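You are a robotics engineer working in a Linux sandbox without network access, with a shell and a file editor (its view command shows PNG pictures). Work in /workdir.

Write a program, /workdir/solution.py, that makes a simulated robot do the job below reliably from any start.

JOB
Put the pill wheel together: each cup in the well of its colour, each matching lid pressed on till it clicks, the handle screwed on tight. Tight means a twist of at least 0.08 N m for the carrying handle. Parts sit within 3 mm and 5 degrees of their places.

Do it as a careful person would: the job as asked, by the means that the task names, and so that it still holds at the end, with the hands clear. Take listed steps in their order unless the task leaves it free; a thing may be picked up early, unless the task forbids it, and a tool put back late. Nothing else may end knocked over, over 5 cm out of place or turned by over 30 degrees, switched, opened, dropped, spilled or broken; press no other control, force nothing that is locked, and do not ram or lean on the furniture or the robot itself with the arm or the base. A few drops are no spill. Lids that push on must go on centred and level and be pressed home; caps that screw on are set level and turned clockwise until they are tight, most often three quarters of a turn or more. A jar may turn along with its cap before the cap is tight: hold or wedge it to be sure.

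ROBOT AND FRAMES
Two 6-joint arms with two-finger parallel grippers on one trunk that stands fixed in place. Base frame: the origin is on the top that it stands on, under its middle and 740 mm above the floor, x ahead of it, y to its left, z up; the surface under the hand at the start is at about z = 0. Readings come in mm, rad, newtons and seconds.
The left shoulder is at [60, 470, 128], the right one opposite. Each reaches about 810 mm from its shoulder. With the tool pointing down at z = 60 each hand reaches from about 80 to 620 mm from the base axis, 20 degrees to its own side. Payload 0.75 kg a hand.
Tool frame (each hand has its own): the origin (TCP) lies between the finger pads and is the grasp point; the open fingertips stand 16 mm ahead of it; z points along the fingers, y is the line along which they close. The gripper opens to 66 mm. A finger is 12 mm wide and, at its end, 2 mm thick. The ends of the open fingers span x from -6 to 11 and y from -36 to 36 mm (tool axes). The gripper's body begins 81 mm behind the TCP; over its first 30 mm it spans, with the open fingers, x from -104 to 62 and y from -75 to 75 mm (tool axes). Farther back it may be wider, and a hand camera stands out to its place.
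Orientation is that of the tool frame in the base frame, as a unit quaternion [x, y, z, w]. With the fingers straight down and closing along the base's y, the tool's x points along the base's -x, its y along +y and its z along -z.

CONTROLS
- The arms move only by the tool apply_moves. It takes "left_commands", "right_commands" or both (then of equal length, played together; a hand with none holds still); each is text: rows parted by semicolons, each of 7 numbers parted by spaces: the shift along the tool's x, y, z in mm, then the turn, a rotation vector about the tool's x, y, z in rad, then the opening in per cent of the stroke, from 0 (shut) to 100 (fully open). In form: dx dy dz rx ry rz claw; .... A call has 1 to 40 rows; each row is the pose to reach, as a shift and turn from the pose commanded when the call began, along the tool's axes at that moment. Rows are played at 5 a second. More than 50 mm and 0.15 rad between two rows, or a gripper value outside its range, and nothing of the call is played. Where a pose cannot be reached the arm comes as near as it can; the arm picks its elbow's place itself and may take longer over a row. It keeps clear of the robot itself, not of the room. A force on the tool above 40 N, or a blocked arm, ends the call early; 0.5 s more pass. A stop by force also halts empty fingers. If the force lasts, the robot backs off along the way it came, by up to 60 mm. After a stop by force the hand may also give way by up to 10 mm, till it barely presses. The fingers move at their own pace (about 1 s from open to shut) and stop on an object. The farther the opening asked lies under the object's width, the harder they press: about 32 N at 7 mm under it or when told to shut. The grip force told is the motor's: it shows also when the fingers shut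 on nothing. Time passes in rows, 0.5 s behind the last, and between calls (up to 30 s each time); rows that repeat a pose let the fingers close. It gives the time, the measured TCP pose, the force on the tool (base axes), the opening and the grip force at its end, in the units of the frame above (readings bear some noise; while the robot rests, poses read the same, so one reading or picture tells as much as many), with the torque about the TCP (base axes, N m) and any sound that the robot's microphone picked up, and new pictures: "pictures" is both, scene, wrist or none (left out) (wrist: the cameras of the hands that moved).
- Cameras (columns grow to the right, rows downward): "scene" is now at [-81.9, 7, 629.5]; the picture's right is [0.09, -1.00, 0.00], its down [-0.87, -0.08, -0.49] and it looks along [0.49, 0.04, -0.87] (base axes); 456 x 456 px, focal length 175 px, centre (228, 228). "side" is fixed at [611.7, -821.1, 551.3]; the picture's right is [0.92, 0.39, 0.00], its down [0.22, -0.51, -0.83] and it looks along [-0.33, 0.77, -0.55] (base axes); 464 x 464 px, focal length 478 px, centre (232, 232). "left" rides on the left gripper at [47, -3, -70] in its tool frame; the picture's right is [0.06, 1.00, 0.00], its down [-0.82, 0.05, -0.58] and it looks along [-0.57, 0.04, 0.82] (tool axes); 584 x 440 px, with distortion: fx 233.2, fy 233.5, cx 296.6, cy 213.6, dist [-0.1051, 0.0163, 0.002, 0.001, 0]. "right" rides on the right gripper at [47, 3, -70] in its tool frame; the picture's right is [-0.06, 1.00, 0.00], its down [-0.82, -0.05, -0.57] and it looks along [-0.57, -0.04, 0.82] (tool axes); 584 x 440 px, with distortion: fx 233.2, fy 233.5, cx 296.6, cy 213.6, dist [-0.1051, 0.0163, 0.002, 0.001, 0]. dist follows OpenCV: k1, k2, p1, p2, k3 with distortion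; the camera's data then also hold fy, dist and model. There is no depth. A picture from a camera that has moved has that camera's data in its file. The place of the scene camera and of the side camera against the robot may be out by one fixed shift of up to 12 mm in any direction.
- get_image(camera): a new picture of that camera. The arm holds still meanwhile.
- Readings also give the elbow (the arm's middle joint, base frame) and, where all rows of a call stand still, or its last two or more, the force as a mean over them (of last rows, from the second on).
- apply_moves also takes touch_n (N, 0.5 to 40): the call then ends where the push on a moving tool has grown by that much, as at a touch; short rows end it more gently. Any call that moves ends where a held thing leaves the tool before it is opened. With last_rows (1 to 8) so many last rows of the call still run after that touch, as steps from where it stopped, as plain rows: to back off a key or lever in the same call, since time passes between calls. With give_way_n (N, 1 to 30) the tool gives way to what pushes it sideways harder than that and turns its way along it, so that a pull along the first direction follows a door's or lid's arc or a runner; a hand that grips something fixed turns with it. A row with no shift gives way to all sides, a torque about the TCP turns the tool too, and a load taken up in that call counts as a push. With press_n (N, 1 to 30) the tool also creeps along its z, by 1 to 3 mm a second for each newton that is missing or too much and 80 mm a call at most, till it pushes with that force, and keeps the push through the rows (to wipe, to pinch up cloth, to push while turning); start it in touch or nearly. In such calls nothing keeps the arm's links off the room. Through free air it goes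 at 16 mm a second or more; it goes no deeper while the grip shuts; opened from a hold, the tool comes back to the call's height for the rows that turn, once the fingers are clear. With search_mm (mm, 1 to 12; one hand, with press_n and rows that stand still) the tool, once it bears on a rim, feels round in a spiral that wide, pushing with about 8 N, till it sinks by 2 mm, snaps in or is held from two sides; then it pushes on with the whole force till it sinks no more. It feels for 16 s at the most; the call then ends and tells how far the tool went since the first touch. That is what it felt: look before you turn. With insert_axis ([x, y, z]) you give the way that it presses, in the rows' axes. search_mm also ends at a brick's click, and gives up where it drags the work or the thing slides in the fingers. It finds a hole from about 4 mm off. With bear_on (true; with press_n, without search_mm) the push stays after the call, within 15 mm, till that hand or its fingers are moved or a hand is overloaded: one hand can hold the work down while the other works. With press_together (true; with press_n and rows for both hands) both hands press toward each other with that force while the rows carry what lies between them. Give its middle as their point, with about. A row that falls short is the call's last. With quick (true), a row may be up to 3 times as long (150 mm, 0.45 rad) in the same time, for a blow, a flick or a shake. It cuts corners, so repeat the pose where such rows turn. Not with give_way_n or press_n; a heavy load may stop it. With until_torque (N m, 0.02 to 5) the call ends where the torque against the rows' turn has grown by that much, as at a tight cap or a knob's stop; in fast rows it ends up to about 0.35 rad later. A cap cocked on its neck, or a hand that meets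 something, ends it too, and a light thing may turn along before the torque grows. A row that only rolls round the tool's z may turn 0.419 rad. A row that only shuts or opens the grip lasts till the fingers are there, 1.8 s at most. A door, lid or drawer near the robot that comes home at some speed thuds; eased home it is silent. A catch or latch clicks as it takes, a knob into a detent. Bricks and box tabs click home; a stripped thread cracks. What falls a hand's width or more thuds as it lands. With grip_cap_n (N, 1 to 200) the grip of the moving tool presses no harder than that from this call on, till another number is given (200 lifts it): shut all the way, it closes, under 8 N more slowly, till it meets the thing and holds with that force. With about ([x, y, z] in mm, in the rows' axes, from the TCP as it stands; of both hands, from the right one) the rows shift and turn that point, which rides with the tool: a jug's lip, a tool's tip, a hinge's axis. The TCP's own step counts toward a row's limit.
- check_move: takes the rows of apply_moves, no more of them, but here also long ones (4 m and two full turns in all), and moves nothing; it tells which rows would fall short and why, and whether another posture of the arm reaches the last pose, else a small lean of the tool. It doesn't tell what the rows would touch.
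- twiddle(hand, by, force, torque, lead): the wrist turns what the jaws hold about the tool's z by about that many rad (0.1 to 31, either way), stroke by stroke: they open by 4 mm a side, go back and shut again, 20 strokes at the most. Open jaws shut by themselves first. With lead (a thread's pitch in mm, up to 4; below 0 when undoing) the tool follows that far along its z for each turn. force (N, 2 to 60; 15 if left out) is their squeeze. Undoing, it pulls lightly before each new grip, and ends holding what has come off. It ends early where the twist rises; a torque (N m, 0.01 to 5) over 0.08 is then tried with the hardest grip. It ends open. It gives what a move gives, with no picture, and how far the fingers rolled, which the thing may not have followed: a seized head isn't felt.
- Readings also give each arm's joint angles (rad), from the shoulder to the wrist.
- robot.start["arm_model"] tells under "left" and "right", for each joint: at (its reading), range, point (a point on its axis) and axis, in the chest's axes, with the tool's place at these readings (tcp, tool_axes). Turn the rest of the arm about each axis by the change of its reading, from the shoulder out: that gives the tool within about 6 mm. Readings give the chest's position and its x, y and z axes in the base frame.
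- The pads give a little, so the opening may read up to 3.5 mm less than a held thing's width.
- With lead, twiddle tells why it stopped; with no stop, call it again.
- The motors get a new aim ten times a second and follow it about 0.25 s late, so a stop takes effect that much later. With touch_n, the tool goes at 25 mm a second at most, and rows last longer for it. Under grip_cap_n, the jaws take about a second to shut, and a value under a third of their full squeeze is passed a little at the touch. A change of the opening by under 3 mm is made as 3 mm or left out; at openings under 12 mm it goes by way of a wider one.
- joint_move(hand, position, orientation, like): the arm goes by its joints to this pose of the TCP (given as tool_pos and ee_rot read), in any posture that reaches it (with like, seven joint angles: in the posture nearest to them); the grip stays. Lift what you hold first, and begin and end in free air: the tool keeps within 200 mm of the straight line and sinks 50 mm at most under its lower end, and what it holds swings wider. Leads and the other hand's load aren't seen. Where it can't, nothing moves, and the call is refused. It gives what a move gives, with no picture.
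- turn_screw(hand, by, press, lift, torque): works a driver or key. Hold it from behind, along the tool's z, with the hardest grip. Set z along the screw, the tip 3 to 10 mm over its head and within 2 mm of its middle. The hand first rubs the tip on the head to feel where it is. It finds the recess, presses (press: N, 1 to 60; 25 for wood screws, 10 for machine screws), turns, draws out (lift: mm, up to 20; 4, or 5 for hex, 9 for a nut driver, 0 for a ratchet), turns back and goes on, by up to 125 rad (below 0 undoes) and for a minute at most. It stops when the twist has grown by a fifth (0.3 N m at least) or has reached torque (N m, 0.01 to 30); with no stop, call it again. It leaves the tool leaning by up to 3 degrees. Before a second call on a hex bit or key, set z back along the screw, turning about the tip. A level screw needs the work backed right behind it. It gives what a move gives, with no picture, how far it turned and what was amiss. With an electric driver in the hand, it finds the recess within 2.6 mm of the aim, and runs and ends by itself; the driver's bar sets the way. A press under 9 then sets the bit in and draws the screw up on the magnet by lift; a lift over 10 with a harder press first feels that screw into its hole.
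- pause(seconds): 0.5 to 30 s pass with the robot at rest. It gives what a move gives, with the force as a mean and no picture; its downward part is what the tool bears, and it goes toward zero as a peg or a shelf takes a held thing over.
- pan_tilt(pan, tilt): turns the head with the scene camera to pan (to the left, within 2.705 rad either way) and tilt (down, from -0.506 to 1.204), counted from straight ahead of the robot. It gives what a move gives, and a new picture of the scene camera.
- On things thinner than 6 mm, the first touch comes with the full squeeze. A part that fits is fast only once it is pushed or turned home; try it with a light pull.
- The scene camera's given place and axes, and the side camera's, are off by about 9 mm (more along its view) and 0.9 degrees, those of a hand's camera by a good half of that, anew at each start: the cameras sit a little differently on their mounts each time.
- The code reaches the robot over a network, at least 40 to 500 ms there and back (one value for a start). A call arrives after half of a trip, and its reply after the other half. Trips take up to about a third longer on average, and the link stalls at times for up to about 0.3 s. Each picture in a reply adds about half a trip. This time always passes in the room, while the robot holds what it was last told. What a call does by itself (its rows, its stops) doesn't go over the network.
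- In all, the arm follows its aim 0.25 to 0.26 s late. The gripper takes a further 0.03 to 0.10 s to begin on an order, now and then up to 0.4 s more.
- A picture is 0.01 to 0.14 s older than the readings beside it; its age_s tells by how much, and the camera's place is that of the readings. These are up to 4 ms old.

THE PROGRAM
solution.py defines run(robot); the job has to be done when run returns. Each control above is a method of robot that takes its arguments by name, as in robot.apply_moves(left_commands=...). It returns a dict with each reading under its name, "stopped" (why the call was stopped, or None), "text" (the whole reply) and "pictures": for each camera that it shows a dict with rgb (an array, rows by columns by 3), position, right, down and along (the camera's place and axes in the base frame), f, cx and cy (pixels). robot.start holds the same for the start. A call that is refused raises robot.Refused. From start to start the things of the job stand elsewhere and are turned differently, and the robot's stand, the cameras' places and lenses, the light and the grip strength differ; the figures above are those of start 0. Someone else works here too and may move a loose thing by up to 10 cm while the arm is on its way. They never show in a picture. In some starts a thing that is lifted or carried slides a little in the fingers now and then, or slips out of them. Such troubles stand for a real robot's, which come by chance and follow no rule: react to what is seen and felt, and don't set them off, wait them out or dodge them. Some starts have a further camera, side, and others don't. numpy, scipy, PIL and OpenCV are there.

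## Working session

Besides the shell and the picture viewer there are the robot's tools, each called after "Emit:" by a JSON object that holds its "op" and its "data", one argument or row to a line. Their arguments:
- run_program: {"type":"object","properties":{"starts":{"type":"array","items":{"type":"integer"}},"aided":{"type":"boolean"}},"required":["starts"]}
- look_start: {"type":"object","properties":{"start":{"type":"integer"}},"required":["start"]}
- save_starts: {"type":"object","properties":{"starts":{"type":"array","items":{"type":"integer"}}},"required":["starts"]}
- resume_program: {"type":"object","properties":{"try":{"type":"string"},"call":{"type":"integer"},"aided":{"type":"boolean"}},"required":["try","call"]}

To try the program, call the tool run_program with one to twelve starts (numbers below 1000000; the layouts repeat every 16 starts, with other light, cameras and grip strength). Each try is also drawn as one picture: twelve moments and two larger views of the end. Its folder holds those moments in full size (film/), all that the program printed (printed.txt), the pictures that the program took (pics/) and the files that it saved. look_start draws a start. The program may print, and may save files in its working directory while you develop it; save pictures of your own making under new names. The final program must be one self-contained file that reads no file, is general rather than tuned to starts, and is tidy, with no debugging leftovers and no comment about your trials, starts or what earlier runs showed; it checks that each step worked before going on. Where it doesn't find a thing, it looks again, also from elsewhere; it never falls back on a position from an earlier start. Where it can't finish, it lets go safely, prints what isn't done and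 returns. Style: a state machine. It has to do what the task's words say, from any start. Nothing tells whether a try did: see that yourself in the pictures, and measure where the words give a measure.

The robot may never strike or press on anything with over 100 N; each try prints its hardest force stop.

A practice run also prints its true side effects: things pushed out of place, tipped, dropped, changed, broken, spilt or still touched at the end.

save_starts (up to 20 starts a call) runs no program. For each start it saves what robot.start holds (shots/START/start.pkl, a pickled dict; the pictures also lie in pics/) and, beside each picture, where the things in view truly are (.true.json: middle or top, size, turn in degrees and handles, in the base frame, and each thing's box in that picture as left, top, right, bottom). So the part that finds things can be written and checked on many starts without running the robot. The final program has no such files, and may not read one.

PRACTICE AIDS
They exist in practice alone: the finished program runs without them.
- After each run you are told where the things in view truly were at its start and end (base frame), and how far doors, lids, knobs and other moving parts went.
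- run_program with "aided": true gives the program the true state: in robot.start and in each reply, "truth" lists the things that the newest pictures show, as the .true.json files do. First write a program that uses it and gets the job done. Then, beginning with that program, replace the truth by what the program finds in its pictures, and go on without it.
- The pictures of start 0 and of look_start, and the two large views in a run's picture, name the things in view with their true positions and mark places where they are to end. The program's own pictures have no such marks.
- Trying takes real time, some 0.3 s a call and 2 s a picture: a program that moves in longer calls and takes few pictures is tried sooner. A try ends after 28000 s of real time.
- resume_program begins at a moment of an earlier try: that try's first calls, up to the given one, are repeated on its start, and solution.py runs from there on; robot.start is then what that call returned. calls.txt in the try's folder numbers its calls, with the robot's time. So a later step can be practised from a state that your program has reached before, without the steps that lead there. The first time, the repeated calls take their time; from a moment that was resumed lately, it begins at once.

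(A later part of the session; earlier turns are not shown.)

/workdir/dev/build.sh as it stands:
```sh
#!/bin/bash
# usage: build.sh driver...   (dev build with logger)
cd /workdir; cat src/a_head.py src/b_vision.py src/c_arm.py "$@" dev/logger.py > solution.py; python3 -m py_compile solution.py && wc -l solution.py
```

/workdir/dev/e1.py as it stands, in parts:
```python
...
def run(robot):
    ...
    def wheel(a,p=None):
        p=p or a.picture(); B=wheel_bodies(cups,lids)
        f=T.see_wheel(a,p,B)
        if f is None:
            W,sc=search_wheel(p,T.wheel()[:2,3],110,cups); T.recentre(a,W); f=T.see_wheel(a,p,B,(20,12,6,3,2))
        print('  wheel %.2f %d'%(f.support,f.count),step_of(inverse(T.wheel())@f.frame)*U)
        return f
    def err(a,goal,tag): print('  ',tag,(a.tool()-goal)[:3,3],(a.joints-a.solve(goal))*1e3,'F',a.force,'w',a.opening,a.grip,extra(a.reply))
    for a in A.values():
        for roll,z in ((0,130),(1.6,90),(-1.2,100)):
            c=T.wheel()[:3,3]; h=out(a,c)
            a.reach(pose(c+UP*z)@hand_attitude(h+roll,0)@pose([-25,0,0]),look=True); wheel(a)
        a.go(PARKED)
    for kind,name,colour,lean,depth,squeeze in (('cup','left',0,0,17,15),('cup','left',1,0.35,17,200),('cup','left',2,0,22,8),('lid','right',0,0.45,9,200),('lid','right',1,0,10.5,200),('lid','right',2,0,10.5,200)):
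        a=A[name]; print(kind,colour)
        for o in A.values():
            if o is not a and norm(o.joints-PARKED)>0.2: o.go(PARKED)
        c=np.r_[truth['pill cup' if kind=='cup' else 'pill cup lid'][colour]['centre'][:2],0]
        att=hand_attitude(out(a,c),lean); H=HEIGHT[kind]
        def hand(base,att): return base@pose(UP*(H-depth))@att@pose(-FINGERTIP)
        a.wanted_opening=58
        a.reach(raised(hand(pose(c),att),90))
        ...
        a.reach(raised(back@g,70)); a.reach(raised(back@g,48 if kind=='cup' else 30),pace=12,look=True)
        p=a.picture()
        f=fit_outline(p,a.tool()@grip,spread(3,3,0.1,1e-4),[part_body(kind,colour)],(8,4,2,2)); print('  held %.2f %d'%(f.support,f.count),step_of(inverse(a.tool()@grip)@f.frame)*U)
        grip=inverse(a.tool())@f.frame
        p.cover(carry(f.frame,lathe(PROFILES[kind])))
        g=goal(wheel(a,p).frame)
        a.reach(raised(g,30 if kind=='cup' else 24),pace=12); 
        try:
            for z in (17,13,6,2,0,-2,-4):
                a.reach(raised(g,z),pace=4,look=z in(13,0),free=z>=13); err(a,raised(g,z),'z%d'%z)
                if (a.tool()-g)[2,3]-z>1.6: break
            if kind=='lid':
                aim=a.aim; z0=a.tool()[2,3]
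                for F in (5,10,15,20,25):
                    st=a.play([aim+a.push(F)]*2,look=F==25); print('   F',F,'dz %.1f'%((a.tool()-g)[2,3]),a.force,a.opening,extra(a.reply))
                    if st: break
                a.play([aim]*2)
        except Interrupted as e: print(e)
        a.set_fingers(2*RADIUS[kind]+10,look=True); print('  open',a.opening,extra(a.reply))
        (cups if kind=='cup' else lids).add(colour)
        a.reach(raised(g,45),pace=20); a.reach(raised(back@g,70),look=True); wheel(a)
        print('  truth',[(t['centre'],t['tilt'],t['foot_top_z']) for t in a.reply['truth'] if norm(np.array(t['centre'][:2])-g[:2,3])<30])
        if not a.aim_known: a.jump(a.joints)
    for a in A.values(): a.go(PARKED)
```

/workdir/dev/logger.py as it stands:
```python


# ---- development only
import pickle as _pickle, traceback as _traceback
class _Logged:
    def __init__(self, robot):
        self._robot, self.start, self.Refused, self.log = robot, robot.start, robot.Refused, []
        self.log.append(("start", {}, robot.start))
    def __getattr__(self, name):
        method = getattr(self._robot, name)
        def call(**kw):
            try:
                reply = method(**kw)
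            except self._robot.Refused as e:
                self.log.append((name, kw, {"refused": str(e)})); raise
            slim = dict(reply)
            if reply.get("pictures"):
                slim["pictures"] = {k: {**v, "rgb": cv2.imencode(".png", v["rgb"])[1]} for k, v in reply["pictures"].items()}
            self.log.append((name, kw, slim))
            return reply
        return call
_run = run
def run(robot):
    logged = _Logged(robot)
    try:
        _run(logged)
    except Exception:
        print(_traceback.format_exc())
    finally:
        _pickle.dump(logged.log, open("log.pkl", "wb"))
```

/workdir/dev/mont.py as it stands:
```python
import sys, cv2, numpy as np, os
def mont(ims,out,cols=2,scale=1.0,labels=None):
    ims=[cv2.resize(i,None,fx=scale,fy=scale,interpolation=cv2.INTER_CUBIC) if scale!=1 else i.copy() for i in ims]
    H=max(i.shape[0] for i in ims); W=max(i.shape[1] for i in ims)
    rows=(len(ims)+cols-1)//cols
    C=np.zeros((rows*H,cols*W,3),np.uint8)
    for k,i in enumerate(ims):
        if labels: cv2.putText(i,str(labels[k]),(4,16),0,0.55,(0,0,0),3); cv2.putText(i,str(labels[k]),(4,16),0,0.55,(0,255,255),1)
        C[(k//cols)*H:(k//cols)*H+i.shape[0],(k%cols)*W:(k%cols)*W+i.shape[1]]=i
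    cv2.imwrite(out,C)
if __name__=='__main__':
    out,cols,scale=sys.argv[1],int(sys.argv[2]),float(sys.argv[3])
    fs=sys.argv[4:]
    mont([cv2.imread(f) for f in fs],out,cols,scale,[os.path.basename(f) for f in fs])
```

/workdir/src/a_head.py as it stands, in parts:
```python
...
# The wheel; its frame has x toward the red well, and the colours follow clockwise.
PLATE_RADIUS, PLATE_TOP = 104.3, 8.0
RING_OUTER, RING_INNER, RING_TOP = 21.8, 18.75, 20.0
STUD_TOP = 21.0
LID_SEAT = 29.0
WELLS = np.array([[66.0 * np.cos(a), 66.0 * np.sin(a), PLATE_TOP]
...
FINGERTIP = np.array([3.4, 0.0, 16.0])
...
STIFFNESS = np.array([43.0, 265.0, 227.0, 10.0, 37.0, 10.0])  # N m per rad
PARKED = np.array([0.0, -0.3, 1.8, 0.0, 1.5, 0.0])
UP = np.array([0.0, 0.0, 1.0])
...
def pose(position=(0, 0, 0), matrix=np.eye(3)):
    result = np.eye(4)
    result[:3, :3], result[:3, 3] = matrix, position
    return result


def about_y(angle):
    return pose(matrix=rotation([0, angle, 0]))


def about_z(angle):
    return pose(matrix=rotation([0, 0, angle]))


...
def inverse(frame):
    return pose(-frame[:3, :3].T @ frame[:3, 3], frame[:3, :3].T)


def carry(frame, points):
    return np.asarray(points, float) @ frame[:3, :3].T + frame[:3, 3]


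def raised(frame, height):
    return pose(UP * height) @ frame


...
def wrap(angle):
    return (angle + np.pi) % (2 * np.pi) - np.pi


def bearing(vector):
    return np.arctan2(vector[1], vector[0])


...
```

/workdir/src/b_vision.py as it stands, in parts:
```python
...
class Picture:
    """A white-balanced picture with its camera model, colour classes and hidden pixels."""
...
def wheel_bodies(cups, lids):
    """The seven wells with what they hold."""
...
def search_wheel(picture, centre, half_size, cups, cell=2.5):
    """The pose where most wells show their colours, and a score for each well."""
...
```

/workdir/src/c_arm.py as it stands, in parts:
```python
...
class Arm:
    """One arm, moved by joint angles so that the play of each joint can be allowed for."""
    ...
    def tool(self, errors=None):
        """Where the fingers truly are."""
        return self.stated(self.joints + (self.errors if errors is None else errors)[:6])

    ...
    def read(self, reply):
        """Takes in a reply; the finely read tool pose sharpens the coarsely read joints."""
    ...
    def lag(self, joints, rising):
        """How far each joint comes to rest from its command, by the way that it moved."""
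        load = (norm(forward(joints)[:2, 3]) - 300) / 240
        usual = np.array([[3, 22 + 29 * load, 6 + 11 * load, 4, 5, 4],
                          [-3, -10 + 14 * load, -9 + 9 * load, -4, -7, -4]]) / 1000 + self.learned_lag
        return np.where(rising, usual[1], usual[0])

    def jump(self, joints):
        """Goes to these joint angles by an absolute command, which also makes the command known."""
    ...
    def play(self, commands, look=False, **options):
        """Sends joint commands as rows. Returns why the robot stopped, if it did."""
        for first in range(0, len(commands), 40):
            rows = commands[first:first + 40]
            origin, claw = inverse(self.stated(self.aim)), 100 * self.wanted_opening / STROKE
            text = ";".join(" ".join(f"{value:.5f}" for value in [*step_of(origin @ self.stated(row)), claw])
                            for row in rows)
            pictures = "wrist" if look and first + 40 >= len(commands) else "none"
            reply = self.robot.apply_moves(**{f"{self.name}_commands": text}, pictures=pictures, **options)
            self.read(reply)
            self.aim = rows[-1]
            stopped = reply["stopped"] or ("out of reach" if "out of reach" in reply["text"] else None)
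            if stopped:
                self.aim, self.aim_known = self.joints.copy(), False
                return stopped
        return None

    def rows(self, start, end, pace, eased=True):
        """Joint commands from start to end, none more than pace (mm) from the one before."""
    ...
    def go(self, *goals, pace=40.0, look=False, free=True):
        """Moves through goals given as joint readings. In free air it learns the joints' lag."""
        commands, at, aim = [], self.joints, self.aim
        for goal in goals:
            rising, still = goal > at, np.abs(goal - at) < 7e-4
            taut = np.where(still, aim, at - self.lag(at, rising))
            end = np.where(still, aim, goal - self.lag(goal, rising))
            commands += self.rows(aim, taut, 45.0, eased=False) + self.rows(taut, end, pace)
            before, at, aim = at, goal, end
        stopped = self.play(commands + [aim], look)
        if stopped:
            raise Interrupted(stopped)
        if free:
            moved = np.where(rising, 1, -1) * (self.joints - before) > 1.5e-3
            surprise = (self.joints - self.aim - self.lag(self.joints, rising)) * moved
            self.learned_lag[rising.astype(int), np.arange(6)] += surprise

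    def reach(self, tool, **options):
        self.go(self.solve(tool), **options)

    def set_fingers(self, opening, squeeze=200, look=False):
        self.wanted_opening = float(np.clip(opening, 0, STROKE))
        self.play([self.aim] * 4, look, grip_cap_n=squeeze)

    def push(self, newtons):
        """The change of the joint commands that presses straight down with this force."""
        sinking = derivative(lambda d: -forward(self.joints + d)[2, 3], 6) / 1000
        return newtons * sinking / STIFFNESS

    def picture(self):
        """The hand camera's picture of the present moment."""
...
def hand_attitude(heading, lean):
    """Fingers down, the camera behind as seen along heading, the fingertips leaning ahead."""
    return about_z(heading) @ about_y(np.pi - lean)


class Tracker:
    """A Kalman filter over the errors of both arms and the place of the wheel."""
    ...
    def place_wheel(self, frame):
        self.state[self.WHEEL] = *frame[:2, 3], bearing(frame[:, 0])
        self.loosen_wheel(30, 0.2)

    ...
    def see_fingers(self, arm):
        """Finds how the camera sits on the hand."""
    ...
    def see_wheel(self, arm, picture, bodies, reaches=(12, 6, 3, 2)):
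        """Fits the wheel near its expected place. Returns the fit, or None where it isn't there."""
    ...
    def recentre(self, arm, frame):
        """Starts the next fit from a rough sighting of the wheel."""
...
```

```bash
cd /workdir && python3 - <<'E'
p='src/c_arm.py'; s=open(p).read()
s=s.replace("""        usual = np.array([[3, 22 + 29 * load, 6 + 11 * load, 4, 5, 4],
                          [-3, -10 + 14 * load, -9 + 9 * load, -4, -7, -4]]) / 1000 + self.learned_lag
""","""        usual = np.array([[2, 30 + 20 * load, 10 + 3 * load, 2, 5, 3],
                          [-2, -1 + 7 * load, -2 + 2 * load, -2, -3, -3]]) / 1000 + self.learned_lag
""")
s=s.replace("""            rising, still = goal > at, np.abs(goal - at) < 7e-4
            taut = np.where(still, aim, at - self.lag(at, rising))
            end = np.where(still, aim, goal - self.lag(goal, rising))
""","""            rising, slight = goal > at, np.abs(goal - at) < SLIGHT_TURN
            taut = np.where(slight, aim, at - self.lag(at, rising))
            end = np.where(slight, aim + goal - at, goal - self.lag(goal, rising))
""")
s=s.replace("""            moved = np.where(rising, 1, -1) * (self.joints - before) > 1.5e-3
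            surprise = (self.joints - self.aim - self.lag(self.joints, rising)) * moved
            self.learned_lag[rising.astype(int), np.arange(6)] += surprise
""","""            moved = np.where(rising, 1, -1) * (self.joints - before) > 2 * SLIGHT_TURN
            surprise = (self.joints - self.aim - self.lag(self.joints, rising)).clip(-0.01, 0.01)
            self.learned_lag[rising.astype(int), np.arange(6)] += 0.5 * surprise * moved
""")
s=s.replace("""            origin, claw = inverse""","""            origin, claw = inverse""")
open(p,'w').write(s)
p='src/a_head.py'; s=open(p).read()
s=s.replace("PARKED =","SLIGHT_TURN = np.array([2.0, 5.0, 4.0, 5.0, 4.0, 5.0]) / 1000  # too little to reverse a joint for\nPARKED =")
open(p,'w').write(s)
p='dev/e1.py'; s=open(p).read()
s=s.replace("""            a.reach(pose(c+UP*z)@hand_attitude(h+roll,0)@pose([-25,0,0]),look=True); wheel(a)""",
"""            a.reach(pose(c+UP*z)@about_z(h)@about_y(-0.25)@about_z(roll)@hand_attitude(0,0)@pose([-25,0,0]),look=True); wheel(a)""")
s=s.replace("""(('cup','left',0,0,17,15),('cup','left',1,0.35,17,200),('cup','left',2,0,22,8),('lid','right',0,0.45,9,200),('lid','right',1,0,10.5,200),('lid','right',2,0,10.5,200))""",
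"""(('cup','left',0,.4,17,15),('cup','left',1,0.55,17,200),('cup','left',5,0,20,8),('cup','left',4,0,17,20),('lid','right',0,0.45,9,200),('lid','right',1,0.15,10,200),('lid','right',5,0.4,9,200))""")
s=s.replace("a.play([aim]*2)\n","a.play(a.rows(a.aim,aim,30))\n")
s=s.replace("for z in (17,13,6,2,0,-2,-4):","for z in (19,15,8,3,0,-3):")
s=s.replace("look=z in(13,0),free=z>=13","look=z in(15,0),free=z>=15").replace("-z>1.6","-z>2.5 and z<15")
s=s.replace("for F in (5,10,15,20,25):","for F in (3,6,9,12,15,18,21):").replace("look=F==25","look=F==21")
open(p,'w').write(s)
E
dev/build.sh dev/e1.py
```

```text
836 solution.py
```

Emit:
{"op": "run_program", "data": {
  "starts": [0],
  "aided": true
}}

```text
start 0: the program ran to its end; ended at 327 s after 161 calls; force stops 0; side effects: none; picture: runs/008_start0/film.png
truly, at the start (base frame, mm): pill wheel middle [326.0, -21.0, 11.0], turned 100.0 degrees; pill cup middle [188.0, 183.0, 20.0], turned -118.0 degrees; pill cup middle [310.0, 187.0, 20.0], turned -37.0 degrees; pill cup middle [361.0, 253.0, 20.0], turned 29.0 degrees; pill cup middle [239.0, 414.0, 20.0], turned 25.0 degrees; pill cup middle [303.0, 379.0, 20.0], turned 116.0 degrees; pill cup middle [188.0, 265.0, 20.0], turned -61.0 degrees; pill cup middle [516.0, 275.0, 20.0], turned -74.0 degrees; pill cup lid middle [579.0, -352.0, 7.0], turned 150.0 degrees; pill cup lid middle [144.0, -125.0, 7.0], turned -174.0 degrees; pill cup lid middle [127.0, -333.0, 7.0], turned -3.0 degrees; pill cup lid middle [187.0, -256.0, 7.0], turned -150.0 degrees; pill cup lid middle [555.0, -250.0, 7.0], turned 178.0 degrees; pill cup lid middle [487.0, -164.0, 7.0], turned -168.0 degrees; pill cup lid middle [118.0, -194.0, 7.0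], turned -10.0 degrees; carrying handle middle [366.0, -295.0, 16.0], turned -96.0 degrees
truly, at the end (base frame, mm): pill wheel middle [325.0, -21.0, 11.0], turned 100.0 degrees; pill cup middle [391.0, -10.0, 29.0], turned -103.0 degrees; pill cup middle [374.0, -65.0, 29.0], turned -47.0 degrees; pill cup middle [361.0, 253.0, 20.0], turned 29.0 degrees; pill cup middle [239.0, 414.0, 20.0], turned 25.0 degrees; pill cup middle [262.0, -3.0, 29.0], turned 70.0 degrees; pill cup middle [299.0, 39.0, 29.0], turned -64.0 degrees; pill cup middle [516.0, 275.0, 20.0], turned -74.0 degrees; pill cup lid middle [391.0, -10.0, 47.0], turned -159.0 degrees; pill cup lid middle [374.0, -65.0, 47.0], turned 161.0 degrees; pill cup lid middle [127.0, -333.0, 7.0], turned -3.0 degrees; pill cup lid middle [187.0, -256.0, 7.0], turned -150.0 degrees; pill cup lid middle [555.0, -250.0, 7.0], turned 178.0 degrees; pill cup lid middle [299.0, 39.0, 47.0], turned -139.0 degrees; pill cup lid middle [118.0, -194.0, 7.0], turned -10.0 degrees; carrying handle middle [366.0, -295.0, 16.0], turned -96.0 degrees
 3.1] [-1.  -4.1 -3.3  3.3  2.6 -3.7] F [3.6 4.8 0.5] w 41.3 31.6 []
   z15 [ 0.   0.2 -1.3] [ 0.7  2.6  0.2 -1.4 -2.1 -1.7] F [ 0.5 -0.1  0.9] w 41.3 32.1 []
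   z8 [ 0.2 -0.6 -0.6] [ 0.5  1.6 -0.8 -4.7  2.7  9.6] F [0.3 0.7 1.2] w 41.3 32.3 []
   z3 [-0.8  0.4  0.4] [ 2.  -0.3 -1.  -0.9  2.8  2.4] F [0.8 0.1 1.7] w 41.3 32.2 []
   z0 [-0.3  0.8  3.2] [ 1.8 -4.2 -3.7 -0.9  4.8  2.2] F [0.9 1.1 4.7] w 41.3 31.7 []
   F 3 dz 2.5 [ 1.4  1.2 11.5] 41.3 []
   F 6 dz 1.7 [ 1.8  0.  14.4] 41.3 ['heard: snap']
   F 9 dz 1.8 [ 2.3  0.8 16. ] 41.3 []
   F 12 dz 1.7 [ 2.6  1.9 17.7] 41.3 []
   F 15 dz 1.6 [ 4.8  4.  21.2] 41.3 []
   F 18 dz 1.5 [ 5.1  2.2 23.7] 41.3 []
   F 21 dz 1.5 [ 7.1  4.  23.6] 41.3 []
  open 52.5 []
  wheel 0.84 340 [-0.1  0.2  0.2 -3.7 -3.1 -1.5]
  truth [([374.0, -65.0, 29.0], 0, [9.0, 49.0]), ([374.0, -65.0, 47.0], 0, [40.0, 53.0])]
lid 5
  blob 0.97 [2.9 1.  0. ] fit 0.97 75 [ 3.2  1.1 -1. ]
   above [-0.8 -0.4 -0.9] [-0.3  0.   2.5  2.7  0.4  0.5] F [0.1 1.5 1. ] w 58.4 0.1 []
  refit 0.98 81 [-0.1  0.2  0.1]
   grasp [ 0.2 -0.6 -0.7] [-1.6  2.  -1.5  2.   2.5  0.6] F [0.5 0.6 2.5] w 58.4 0.0 []
  refit 0.93 85 [ 0.2 -0.1  0.2]
   shut [ 0.4 -0.5 -1.3] [-0.   2.1  1.5 -5.2 -4.4  9.5] F [-0.9 -1.6  5.7] w 41.3 32.0 []
  held 0.97 67 [ 0.9 -0.2  0.1  1.7 -9.3 -0. ]
   lift [-0.2  1.2  2. ] [-0.  -2.4 -2.1  7.3  0.7 -0.6] F [-0.3  0.  -3. ] w 41.3 31.3 []
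  held 0.96 65 [-0.2 -0.   0.1 -5.   3.2  0. ]
  held 1.00 68 [ 0.2  0.1 -0.2 13.5 -2.7 -0. ]
  wheel 0.71 234 [-0.1 -0.1 -0.1 -1.6 -0.5 -0.7]
   z19 [-0.6  0.4  0.5] [ 0.9  0.8 -3.6  1.5  4.7  1.6] F [-0.3  0.2  1. ] w 41.3 31.6 []
   z15 [-0.7  0.7  0.9] [ 1.1 -0.  -3.   1.8  2.8  1.7] F [0.2 1.3 1.2] w 41.3 31.7 []
   z8 [-0.1  0.1 -0.7] [ 0.4  1.4 -0.1 -0.1 -0.6 -4.8] F [0.6 0.5 0.9] w 41.3 32.2 []
   z3 [ 1.  -0.2  0.4] [ 0.1  0.7 -2.6 -7.2  2.5  3.2] F [0.1 1.  1.6] w 41.3 31.6 []
   z0 [0.6 1.3 2.4] [ 0.4 -1.9 -3.7 -1.4 -1.   5.1] F [ 0.  -1.3  8.3] w 41.3 31.5 []
   z-3 [0.6 1.4 5.5] [-0.9 -5.9 -7.1  4.   5.4 -5. ] F [-1.6 -2.6  7.9] w 41.3 32.5 []
   F 3 dz 2.2 [ 0.  -0.4 14.3] 41.3 []
   F 6 dz 2.1 [ 1.1  2.6 15.9] 41.3 []
   F 9 dz 2.2 [ 2.   1.6 17.5] 41.3 []
   F 12 dz 1.4 [ 1.9  1.9 19.5] 41.3 ['heard: snap']
   F 15 dz 1.4 [ 1.7  1.7 25.3] 41.3 []
   F 18 dz 1.2 [ 4.   4.8 25. ] 41.3 []
   F 21 dz 0.9 [ 5.3  7.9 26.1] 41.3 []
  open 52.5 []
  wheel 0.79 215 [-0.2  0.2  0.8 -5.2  3.7  2.2]
  truth [([299.0, 39.0, 29.0], 0, [9.0, 49.0]), ([299.0, 39.0, 47.0], 0, [40.0, 53.0])]
```

```bash
cd /workdir && grep -v -E "refit|blob" runs/008_start0/printed.txt | head -120
```

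```text
  wheel 0.89 424 [-0.1 -0.   0.2  0.5  0.4 -0.3]
  wheel 0.86 774 [ 0.1  0.   0.2  0.2  0.6 -1.1]
  wheel 0.85 663 [-0.   0.2  0.1  0.5 -0.4 -1.3]
  wheel 0.90 515 [ 0.1  0.2 -0.  -0.8 -1.  -0.7]
  wheel 0.86 699 [-0.1  0.1  0.1 -0.7  0.2 -1.1]
  wheel 0.87 650 [-0.1  0.  -0.1  0.  -0.1  0.3]
cup 0
   above [ 0.6 -0.1  1.1] [ 1.5 -2.3 -2.   0.8  2.7  1. ] F [-0.1  0.7  2.3] w 58.1 0.0 []
   grasp [-0.4 -0.3  0.5] [  2.1  -0.4  -2.8 -15.    5.8  23.8] F [-0.6  0.3  2.9] w 58.1 0.0 []
   shut [-0.7 -0.1 -1. ] [-1.3  3.6 -0.3 -3.2  0.1  8.6] F [-0.2  0.3  2.2] w 35.0 15.4 []
  held 1.00 67 [ -0.6  -0.1   0.3 -13.1  -4.3   0. ]
   lift [-1.4  2.3 -3.1] [ -4.6   1.7   6.7   8.6   3.2 -12.4] F [ 0.  -0.8 -2.4] w 35.0 15.7 []
  held 1.00 67 [  0.2  -0.2  -0.1 -10.2  -5.4   0. ]
  held 1.00 67 [-0.2 -0.   0.   9.7 13.3  0. ]
  wheel 0.94 446 [ 0.1 -0.2 -0.2 -1.3 -0.2 -1. ]
   z19 [-1.8 -1.2  4.1] [-2.5 -9.5  4.8 -4.8 -3.8 -3.3] F [ 4.1 -5.3 -1. ] w 35.0 15.2 []
   z15 [-0.5 -0.4 -1.2] [-1.4  0.4  3.9  1.3 -6.3 -3.2] F [-1.1  0.1  0.8] w 35.0 15.7 []
   z8 [0.  0.2 0.8] [ 0.4 -2.6  2.2 -0.7 -1.5 -0.5] F [-2.7  1.7  2.1] w 35.0 15.4 []
   z3 [ 0.2  0.4 -1.5] [ 0.9  2.3  0.6 -1.  -0.5  1. ] F [ 0.9 -1.2  1. ] w 35.0 15.4 []
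   z0 [0.2 0.4 0.8] [ 1.  -0.9 -1.8 -1.1  4.6  1.2] F [ 0.1 -0.9  2.2] w 35.0 15.6 []
   z-3 [0.4 0.  2.4] [ 0.9 -2.8 -3.3 -1.3  5.5  1. ] F [-0.3  0.6  3.8] w 35.0 16.0 []
  open 45.8 []
  wheel 0.95 360 [-0.1 -0.1 -0.2 -2.3 -0.1  2.4]
  truth [([390.0, -10.0, 29.0], 0, [9.0, 49.0])]
cup 1
   above [-0.7  1.   0.2] [-1.3 -3.2  1.5 10.7  4.7 -9.9] F [-0.8 -0.3  2.3] w 58.1 0.0 []
   grasp [ 0.1  0.7 -0.7] [  3.    0.4   5.3 -16.6  -9.6  22.2] F [ 0.  -0.3  2.1] w 58.1 0.1 []
   shut [ 0.9  1.  -0.8] [  2.7   1.1   5.4   6.5 -11.8   0.3] F [-0.7  1.3  1.3] w 34.6 31.4 []
  held 1.00 69 [ 1.2  0.9  0.3 -2.8 -5.4  0. ]
   lift [-1.1  0.2 -0.9] [-0.7 -2.2  6.5 -4.3 -6.4  3.9] F [ 1.  -0.6 -1.9] w 34.6 32.3 []
  held 0.99 68 [-0.1 -0.   0.   0.2  8.1  0. ]
  held 0.91 62 [ 0.  -0.  -0.  -0.4 -1.5  0. ]
  wheel 0.94 268 [-0.1  0.1 -0.2 -3.6  0.7  2.4]
   z19 [0.5 0.1 0.5] [ 0.8  0.2 -2.2 -0.   2.4 -2.7] F [0. 0. 2.] w 34.6 31.9 []
   z15 [0.4 0.4 0.1] [ 1.  -0.  -0.8 -0.5  2.  -0.8] F [ 0.3 -0.1  2.2] w 34.6 32.0 []
   z8 [ 0.6 -0.1  0.3] [ 0.9  0.3 -1.  -0.6 -0.6 -0.4] F [ 0.5 -1.8  1.5] w 34.6 31.5 []
   z3 [ 0.3  0.1 -0.2] [ 0.7  0.7 -0.6 -1.1  0.5 -0.1] F [ 0.8 -0.9  1.9] w 34.6 31.7 []
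   z0 [ 0.4 -0.2  0.4] [ 0.5  0.4 -1.8 -1.   0.7  0.3] F [ 1.2 -0.1  1.1] w 34.6 32.0 []
   z-3 [ 0.3 -0.8  2.6] [-0.4 -2.4 -3.7  0.7  2.4  3.4] F [-0.7  1.4  7.4] w 34.6 31.9 []
  open 46.2 []
  wheel 0.96 153 [ 0.2  0.2  0.1 -0.   1.4  0.7]
  truth [([375.0, -65.0, 29.0], 0, [9.0, 49.0])]
cup 5
   above [ 0.2  0.  -0.8] [-4.   2.1  1.3  7.  -3.6 -5.5] F [ 2.6 -3.3  0.2] w 58.4 0.0 []
   grasp [0.8 1.2 0.2] [ 1.3 -2.7  2.   6.5  0.2  2.6] F [ 0.  -0.6  2.5] w 58.4 0.1 []
   shut [ 0.7  1.2 -0.3] [ 1.2 -0.2  1.6  6.5  0.1  2.6] F [0.8 0.5 2.8] w 35.3 8.6 []
  held 1.00 61 [ 1.2  0.6  0.  -9.3 -2.1 -0. ]
   lift [-0.   2.  -1.7] [ -4.2  -0.9   6.9  11.2  -2.1 -11.7] F [ 0.2 -1.  -3.4] w 35.3 8.4 []
  held 1.00 61 [ 0.  -0.   0.  -1.  -3.8 -0. ]
  held 0.73 45 [ 0.  -0.2 -1.2 19.2 21.4  0. ]
  wheel 0.90 559 [ 0.  -0.   0.2  3.5  1.3 -0.1]
   z19 [-0.2  0.   0.4] [-0.7 -1.3  0.8  1.1 -0.1  8.4] F [ 0.6 -0.4  2. ] w 35.3 8.3 []
   z15 [-0.6 -0.5  0.3] [-0.5 -0.4 -0.3 -2.5 -0.2  6.3] F [-0.2 -0.8  2.2] w 35.3 8.9 []
   z8 [-0.2 -0.8  0.3] [-0.7 -2.1  2.7 -1.4 -5.9  6.6] F [ 0.5 -1.3  1.1] w 35.3 8.1 []
   z3 [-0.3 -0.4  0.6] [-0.4 -2.8  3.  -1.4 -4.2  6.9] F [-0.5 -0.8  1.1] w 35.3 8.6 []
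   z0 [ 0.7 -0.   1. ] [-0.1 -1.  -1.6  3.4  1.   7.2] F [ 0.5 -1.1  2.2] w 35.3 8.5 []
   z-3 [ 0.8 -0.2  0.8] [ 0.8 -0.4 -2.2  1.1  0.8  7.3] F [ 0.8 -0.5  3.8] w 35.3 9.1 []
  open 46.5 []
  wheel 0.89 523 [-0.1  0.2  0.3  1.3  1.9  0.4]
  truth [([300.0, 40.0, 29.0], 0, [9.0, 49.0])]
cup 4
   above [-0.2  1.2  0.1] [-0.  -1.7  1.4  6.6  0.9 -2. ] F [ 0.5 -0.4  1.8] w 58.4 0.1 []
   grasp [0.2 1.9 0.1] [ 4.3 -1.6  1.5  5.  -0.2  4.2] F [ 0.7 -0.2  1.3] w 58.4 0.0 []
   shut [ 0.2  1.5 -1. ] [ 1.5  1.9  2.   6.9 -3.4 -1.6] F [-1.4 -0.3  2.2] w 35.0 17.5 []
  held 1.00 62 [ 0.7  1.3  0.2 -8.6 -9.6  0. ]
   lift [-0.6  2.3 -0.8] [ 1.1 -4.8  7.3  8.9 -4.6  2.2] F [ 0.6 -0.2 -2.2] w 35.0 17.7 []
  held 1.00 62 [-0.  -0.  -0.  -1.5  1.5  0. ]
  held 0.81 50 [ 0.2 -0.  -0.9 12.9 14.3  0. ]
  wheel 0.86 464 [ 0.  -0.   0.2  0.9  3.8  0.9]
   z19 [1.6 1.5 0.2] [ 1.2 -5.   8.3  7.4 -6.1 -1.7] F [ 3.3 -5.7 -0.3] w 35.0 17.3 []
   z15 [ 2.  -0.1 -0.2] [ 1.3 -1.3  2.9  5.7 -8.1 -1.9] F [-0.9  3.1  0. ] w 35.0 16.8 []
   z8 [2.2 0.6 0.8] [ 1.4 -0.2 -2.3  7.7  1.7 -1.5] F [-0.5  0.4  1.8] w 35.0 17.1 []
   z3 [-0.  -0.2  1.4] [-2.3 -1.8 -1.6  5.7  2.   0.4] F [ 0.1 -0.5  1.3] w 35.0 17.8 []
   z0 [ 0.5 -0.2  1.4] [-0.7 -3.2  0.8  4.  -1.7  2.1] F [-0.8 -1.8  1.4] w 35.0 16.6 []
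   z-3 [0.5 0.1 1.6] [ 0.7 -4.2  1.8  0.4 -1.6  3.5] F [-0.8 -1.2  1.6] w 35.0 17.4 []
  open 46.2 []
  wheel 0.87 519 [-0.1  0.   0.2 -0.   2.4 -1.3]
  truth [([262.0, -3.0, 29.0], 0, [9.0, 49.0])]
lid 0
   above [0.3 0.4 0.3] [ 1.3  0.1 -0.7 -3.4 -0.6  9.2] F [1.3 0.3 0.6] w 58.1 0.1 []
   grasp [0.2 0.4 0.1] [ 2.4 -0.9  2.8 -8.9 -6.2  4.1] F [0.8 0.3 1.4] w 58.1 0.0 []
   shut [-0.2  0.9 -0.7] [ 2.4  0.4  3.1 -2.9 -6.1  2.1] F [-1.2 -0.6  3.1] w 41.3 31.9 []
  held 0.99 66 [-0.3  1.  -0.2 -5.7 -4.8 -0. ]
   lift [-0.7  1.1  1.4] [ -0.4  -4.    1.9  10.5   0.1 -14.1] F [-0.3  0.6 -2.9] w 41.3 32.5 []
  held 1.00 68 [ 0.2 -0.  -0.1 -1.   1.1 -0. ]
  held 1.00 67 [-0.2 -0.1  0.1 -0.4 -1.6 -0. ]
  wheel 0.78 219 [ 0.1 -0.  -0.3  3.   2.5  0.2]
   z19 [-0.4  0.3  0.1] [ 0.8  0.6 -1.8  0.2  2.8 -4. ] F [0.9 0.2 2.6] w 40.9 30.7 []
   z15 [-0.3  0.1  0.4] [ 0.6 -3.6  6.6 -0.  -9.1 -0.8] F [0.9 1.  1.1] w 40.9 29.9 []
   z8 [0.8 1.3 2.4] [ 0.4 -1.6 -3.3 -0.8 -2.5  1.7] F [0.8 0.1 0.6] w 40.9 29.9 []
   z3 [1.3 1.7 6.2] [-0.4 -8.7 -2.1  1.2 -5.2  2.6] F [-1.8 -2.5  7.3] w 40.9 30.1 []
   F 3 dz 8.3 [0.9 0.6 7.4] 40.9 []
   F 6 dz 3.4 [0.9 1.4 9.4] 40.9 []
   F 9 dz 3.2 [ 1.   3.1 12.7] 40.9 []
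   F 12 dz 3.1 [ 3.3  4.7 13.7] 40.9 []
   F 15 dz 2.7 [ 5.9  7.6 15.6] 40.9 []
   F 18 dz 2.6 [ 6.1  8.8 17.2] 40.9 []
   F 21 dz 2.0 [ 9.8 10.9 19.7] 40.9 ['heard: snap']
  open 51.8 []
  wheel 0.76 173 [ 0.4 -0.2  0.3 -7.2 -0.8  5.8]
  truth [([391.0, -10.0, 29.0], 0, [9.0, 49.0]), ([391.0, -10.0, 47.0], 0, [40.0, 53.0])]
lid 1
   above [-0.8  0.7  0.1] [ 2.6  1.9 -3.1  0.3  2.8  9.8] F [-1.   1.4  0.7] w 57.7 0.0 []
   grasp [ 0.4  0.3 -0.4] [ 0.4  0.8  1.  -3.4 -4.4  8. ] F [-0.2  0.8  2. ] w 57.7 0.1 []
   shut [ 0.4  0.3 -0.4] [ 0.4  0.8  1.  -3.4 -4.4  8. ] F [-0.5 -1.5  1.7] w 41.3 31.6 []
  held 0.99 71 [ 0.2 -0.3  0.1 -4.1 -1.4  0. ]
   lift [ 0.2 -1.  -1.3] [ 0.3  1.6  2.3 -3.1  0.9  7.1] F [ 0.7 -0.6 -3.2] w 41.3 32.0 []
  held 1.00 72 [-0.  -0.  -0.1 -0.6  7.4  0. ]
  held 0.60 44 [ 0.1  0.2 -0.1 -1.2 16.5 -0. ]
  wheel 0.83 289 [-0.2 -0.1  0.   0.7  0.1 -1.5]
   z19 [0.3 0.5 3.1] [-1.  -4.1 -3.3  3.3  2.6 -3.7] F [3.6 4.8 0.5] w 41.3 31.6 []
   z15 [ 0.   0.2 -1.3] [ 0.7  2.6  0.2 -1.4 -2.1 -1.7] F [ 0.5 -0.1  0.9] w 41.3 32.1 []
   z8 [ 0.2 -0.6 -0.6] [ 0.5  1.6 -0.8 -4.7  2.7  9.6] F [0.3 0.7 1.2] w 41.3 32.3 []
   z3 [-0.8  0.4  0.4] [ 2.  -0.3 -1.  -0.9  2.8  2.4] F [0.8 0.1 1.7] w 41.3 32.2 []
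   z0 [-0.3  0.8  3.2] [ 1.8 -4.2 -3.7 -0.9  4.8  2.2] F [0.9 1.1 4.7] w 41.3 31.7 []
   F 3 dz 2.5 [ 1.4  1.2 11.5] 41.3 []
   F 6 dz 1.7 [ 1.8  0.  14.4] 41.3 ['heard: snap']
   F 9 dz 1.8 [ 2.3  0.8 16. ] 41.3 []
   F 12 dz 1.7 [ 2.6  1.9 17.7] 41.3 []
   F 15 dz 1.6 [ 4.8  4.  21.2] 41.3 []
```

```bash
cd /workdir && ls runs/008_start0/pics | grep png | tr '\n' ' '; cd runs/008_start0/pics; F=($(ls *_left.png *_right.png | sort)); echo ${#F[@]}; python3 /workdir/dev/mont.py /workdir/dev/a.png 3 1.0 ${F[@]:26:9} ; python3 /workdir/dev/mont.py /workdir/dev/b.png 3 1.0 ${F[@]:55:9}
```

```text
000_left.png 000_right.png 000_scene.png 000_side.png 003_scene.png 004_left.png 006_left.png 007_left.png 011_right.png 012_right.png 014_right.png 019_left.png 021_left.png 022_left.png 023_left.png 025_left.png 028_left.png 032_left.png 035_left.png 038_left.png 040_left.png 043_left.png 044_left.png 046_left.png 047_left.png 048_left.png 051_left.png 055_left.png 059_left.png 061_left.png 064_left.png 066_left.png 068_left.png 069_left.png 070_left.png 072_left.png 074_left.png 078_left.png 082_left.png 084_left.png 086_left.png 089_left.png 090_left.png 091_left.png 092_left.png 093_left.png 096_left.png 100_left.png 103_left.png 105_left.png 108_left.png 112_right.png 113_right.png 114_right.png 115_right.png 116_right.png 119_right.png 122_right.png 132_right.png 134_right.png 136_right.png 139_right.png 140_right.png 141_right.png 142_right.png 143_right.png 145_right.png 149_right.png 152_right.png 160_right.png 162_right.png 164_right.png 166_right.png 167_right.png 168_right.png 170_right.png 171_right.png 173_right.png 176_right.png 180_right.png 188_right.png 190_right.png 193_right.png 80
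```

View /workdir/dev/b.png

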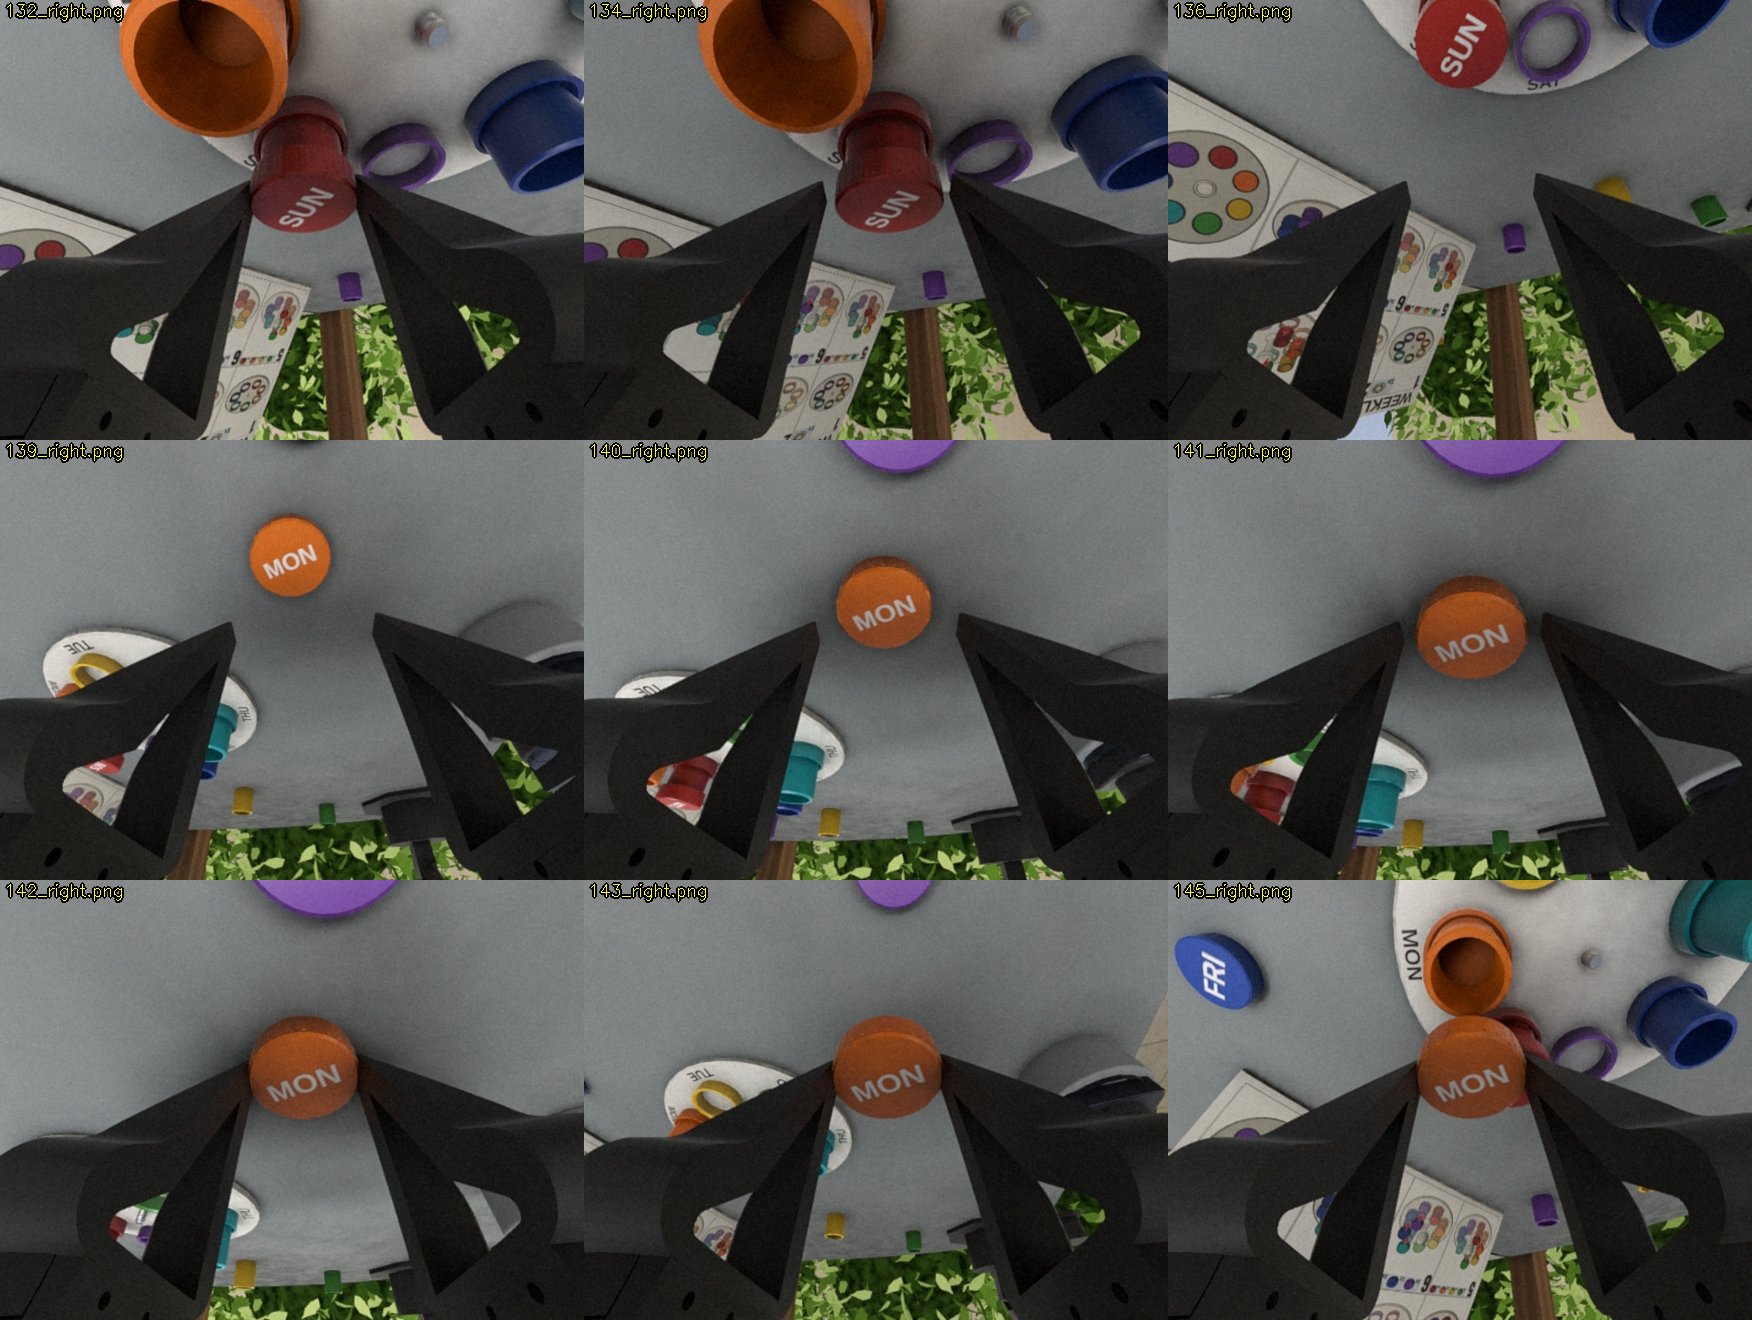

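```bash
cd /workdir && sed -i 's/^PLATE_RADIUS, PLATE_TOP = 104.3, 8.0/PLATE_RADIUS, PLATE_TOP = 104.3, 9.0/; s/21.8, 18.75, 20.0/21.8, 18.75, 21.0/; s/^LID_SEAT = 29.0/LID_SEAT = 31.0/' src/a_head.py && cat > dev/e3.py <<'E'

np.set_printoptions(precision=1,suppress=True,linewidth=200)
U=np.array([1,1,1,1e3,1e3,1e3])
def extra(r): return [l for l in r['text'].split('\n') if not l.startswith(('left_','right_','chest','head','t:','left joints','right joints'))]
def run(robot):
    A={n:Arm(robot,n) for n in ('left','right')}; T=Tracker(list(A.values()))
    for a in A.values(): T.see_fingers(a); a.jump(PARKED)
    r=robot.pan_tilt(pan=0,tilt=1.05)
    W,sc=search_wheel(Picture(r['pictures']['scene']),(290,0),260,set()); T.place_wheel(W)
    cups,lids=set(),set()
    def out(a,p): return bearing(p-a.shoulder[:3,3])
    def wheel(a,p=None):
        p=p or a.picture(); B=wheel_bodies(cups,lids)
        f=T.see_wheel(a,p,B)
        if f is None:
            W,sc=search_wheel(p,T.wheel()[:2,3],110,cups); T.recentre(a,W); f=T.see_wheel(a,p,B,(20,12,6,3,2))
        return f
    def tr(a,name='carrying handle'): 
        return [t for t in a.reply['truth'] if t['name']==name]
    def show(a,tag): print(tag,[(t['centre'],t['yaw'],t['tilt'],t['foot_top_z']) for t in tr(a)+tr(a,'pill wheel')],a.opening,extra(a.reply))
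    for a in A.values():
        for roll,z in ((0,130),(1.6,90),(-1.2,100)):
            c=T.wheel()[:3,3]; h=out(a,c)
            a.reach(pose(c+UP*z)@about_z(h)@about_y(-0.25)@about_z(roll)@hand_attitude(0,0)@pose([-25,0,0]),look=True); wheel(a)
        if a.name=='left': a.go(PARKED)
    t=[t for t in robot.start['truth'] if t['name']=='carrying handle'][0]
    off=T.wheel()[:3,3]-[326,-21,0]; print('offset',off)
    c=np.array(t['centre'])+off; yaw=np.radians(t['yaw']); ax=-np.array([np.cos(yaw),np.sin(yaw),0])
    for hd,z in ((out(a,c),110),(out(a,c),60),(bearing(ax)-np.pi/2,50),(bearing(ax),60)):
        a.reach(pose(c+UP*z)@hand_attitude(hd,0)@pose([-15,0,0]),look=True)
    knob=c+ax*28.5
    g=pose(knob)@hand_attitude(bearing(ax),-0.7)@pose([0,0,3]-FINGERTIP)
    a.wanted_opening=56
    a.reach(raised(g,50),look=True); a.reach(raised(g,22),pace=10,look=True); a.reach(g,pace=6,look=True)
    a.set_fingers(0,20,look=True); show(a,'shut')
    a.reach(raised(g,90),pace=20,look=True); show(a,'lift')
    spot=np.array([380.,-270,68.5])
    g=pose(spot)@hand_attitude(out(a,spot),-0.7+np.pi/2)@pose([0,0,3]-FINGERTIP)
    a.reach(raised(g,50),look=True); show(a,'turned')
    for z in (15,5,1,-1): a.reach(raised(g,z),pace=5,look=z==-1,free=z>1); print(z,(a.tool()-g)[:3,3],a.force)
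    show(a,'down'); a.set_fingers(56,look=True); show(a,'open')
    a.reach(raised(g@pose([0,0,-25]),25),pace=15,look=True); show(a,'away')
    c=np.r_[tr(a)[0]['centre'][:2],0]+off
    g=pose(c+UP*65)@hand_attitude(out(a,c),0)@pose(-FINGERTIP)
    a.reach(raised(g,70)); a.reach(raised(g,50)@pose([-15,0,0]),look=True); a.reach(raised(g,25),pace=10,look=True); a.reach(g,pace=6,look=True)
    a.set_fingers(0,20,look=True); show(a,'shut')
    grip=inverse(g)@pose(c)
    a.reach(raised(g,70),pace=20,look=True)
    def goal(W,roll):
        p=pose(carry(W,UP*9),W[:3,:3]); p=p@about_z(wrap(out(a,p[:3,3])+roll-bearing(-(p@inverse(grip))[:3,0])))
        return p@inverse(grip)
    g=goal(T.wheel(),2.6)
    a.reach(raised(g,70)); a.reach(raised(g,35)@pose([-25,0,0]),look=True); g=goal(wheel(a).frame,2.6)
    for z in (25,18,14,10,6,2,-1):
        a.reach(raised(g,z),pace=4,look=True,free=z>=14); print(z,(a.tool()-g)[:3,3],a.force); show(a,'')
        if (a.tool()-g)[2,3]-z>2.5 and z<14: break
    base=a.aim.copy(); a.play([base+a.push(3)]*2,look=True); show(a,'push'); base=a.aim.copy()
    for k in range(1,40):
        cmd=[base+[0,0,0,0,0,0.14*(k-1)+0.14*s] for s in (0.33,0.67,1,1)]
        st=a.play(cmd,look=k%4==0)
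        print(k,'lag %.1f'%((a.joints-a.aim)[5]*1e3),'z %.1f'%(a.tool()-g)[2,3],a.force,a.reply['right_torque'][2],end=' '); show(a,'') if k%4==0 else print(extra(a.reply))
        if st or (a.joints-a.aim)[5]<-0.04 or a.aim[5]>2.85: break
    a.set_fingers(50,look=True); show(a,'open')
    a.reach(raised(a.tool(),50),look=True); show(a,'end')
E
dev/build.sh dev/e3.py
```

```text
819 solution.py
```

Emit:
{"op": "run_program", "data": {
  "starts": [0],
  "aided": true
}}

```text
start 0: the program ran to its end; ended at 88 s after 22 calls; force stops 0; side effects: wheel handle is still touched; picture: runs/009_start0/film.png
truly, at the start (base frame, mm): pill wheel middle [326.0, -21.0, 11.0], turned 100.0 degrees; pill cup middle [188.0, 183.0, 20.0], turned -118.0 degrees; pill cup middle [310.0, 187.0, 20.0], turned -37.0 degrees; pill cup middle [361.0, 253.0, 20.0], turned 29.0 degrees; pill cup middle [239.0, 414.0, 20.0], turned 25.0 degrees; pill cup middle [303.0, 379.0, 20.0], turned 116.0 degrees; pill cup middle [188.0, 265.0, 20.0], turned -61.0 degrees; pill cup middle [516.0, 275.0, 20.0], turned -74.0 degrees; pill cup lid middle [579.0, -352.0, 7.0], turned 150.0 degrees; pill cup lid middle [144.0, -125.0, 7.0], turned -174.0 degrees; pill cup lid middle [127.0, -333.0, 7.0], turned -3.0 degrees; pill cup lid middle [187.0, -256.0, 7.0], turned -150.0 degrees; pill cup lid middle [555.0, -250.0, 7.0], turned 178.0 degrees; pill cup lid middle [487.0, -164.0, 7.0], turned -168.0 degrees; pill cup lid middle [118.0, -194.0, 7.0], turned -10.0 degrees; carrying handle middle [366.0, -295.0, 16.0], turned -96.0 degrees
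truly, at the end (base frame, mm): pill wheel middle [326.0, -21.0, 11.0], turned 100.0 degrees; pill cup middle [188.0, 183.0, 20.0], turned -118.0 degrees; pill cup middle [310.0, 187.0, 20.0], turned -37.0 degrees; pill cup middle [361.0, 253.0, 20.0], turned 29.0 degrees; pill cup middle [239.0, 414.0, 20.0], turned 25.0 degrees; pill cup middle [303.0, 379.0, 20.0], turned 116.0 degrees; pill cup middle [188.0, 265.0, 20.0], turned -61.0 degrees; pill cup middle [516.0, 275.0, 20.0], turned -74.0 degrees; pill cup lid middle [579.0, -352.0, 7.0], turned 150.0 degrees; pill cup lid middle [144.0, -125.0, 7.0], turned -174.0 degrees; pill cup lid middle [127.0, -333.0, 7.0], turned -3.0 degrees; pill cup lid middle [187.0, -256.0, 7.0], turned -150.0 degrees; pill cup lid middle [555.0, -250.0, 7.0], turned 178.0 degrees; pill cup lid middle [487.0, -164.0, 7.0], turned -168.0 degrees; pill cup lid middle [118.0, -194.0, 7.0], turned -10.0 degrees; carrying handle middle [376.0, -276.0, 56.0], turned -145.0 degrees
offset [3.3 1.9 0. ]
shut [([365.0, -295.0, 16.0], -134.0, 89, [-1.0, 33.0]), ([326.0, -21.0, 11.0], 100.0, 0, [0.0, 21.0])] 30.8 []
lift [([365.0, -294.0, 105.0], -106.0, 89, [88.0, 121.0]), ([326.0, -21.0, 11.0], 100.0, 0, [0.0, 21.0])] 30.8 []
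turned [([374.0, -272.0, 95.0], -149.0, 2, [54.0, 135.0]), ([326.0, -21.0, 11.0], 100.0, 0, [0.0, 21.0])] 30.8 []
Traceback (most recent call last):
  File "solution.py", line 815, in run
    _run(logged)
    ~~~~^^^^^^^^
  File "solution.py", line 765, in run
    for z in (15,5,1,-1): a.reach(raised(g,z),pace=5,look=z==-1,free=z>1); print(z,(a.tool()-g)[:3,3],a.force)
                          ~~~~~~~^^^^^^^^^^^^^^^^^^^^^^^^^^^^^^^^^^^^^^^^
  File "solution.py", line 619, in reach
    self.go(self.solve(tool), **options)
    ~~~~~~~^^^^^^^^^^^^^^^^^^^^^^^^^^^^^
  File "solution.py", line 612, in go
    raise Interrupted(stopped)
<run_path>.Interrupted: out of reach
```

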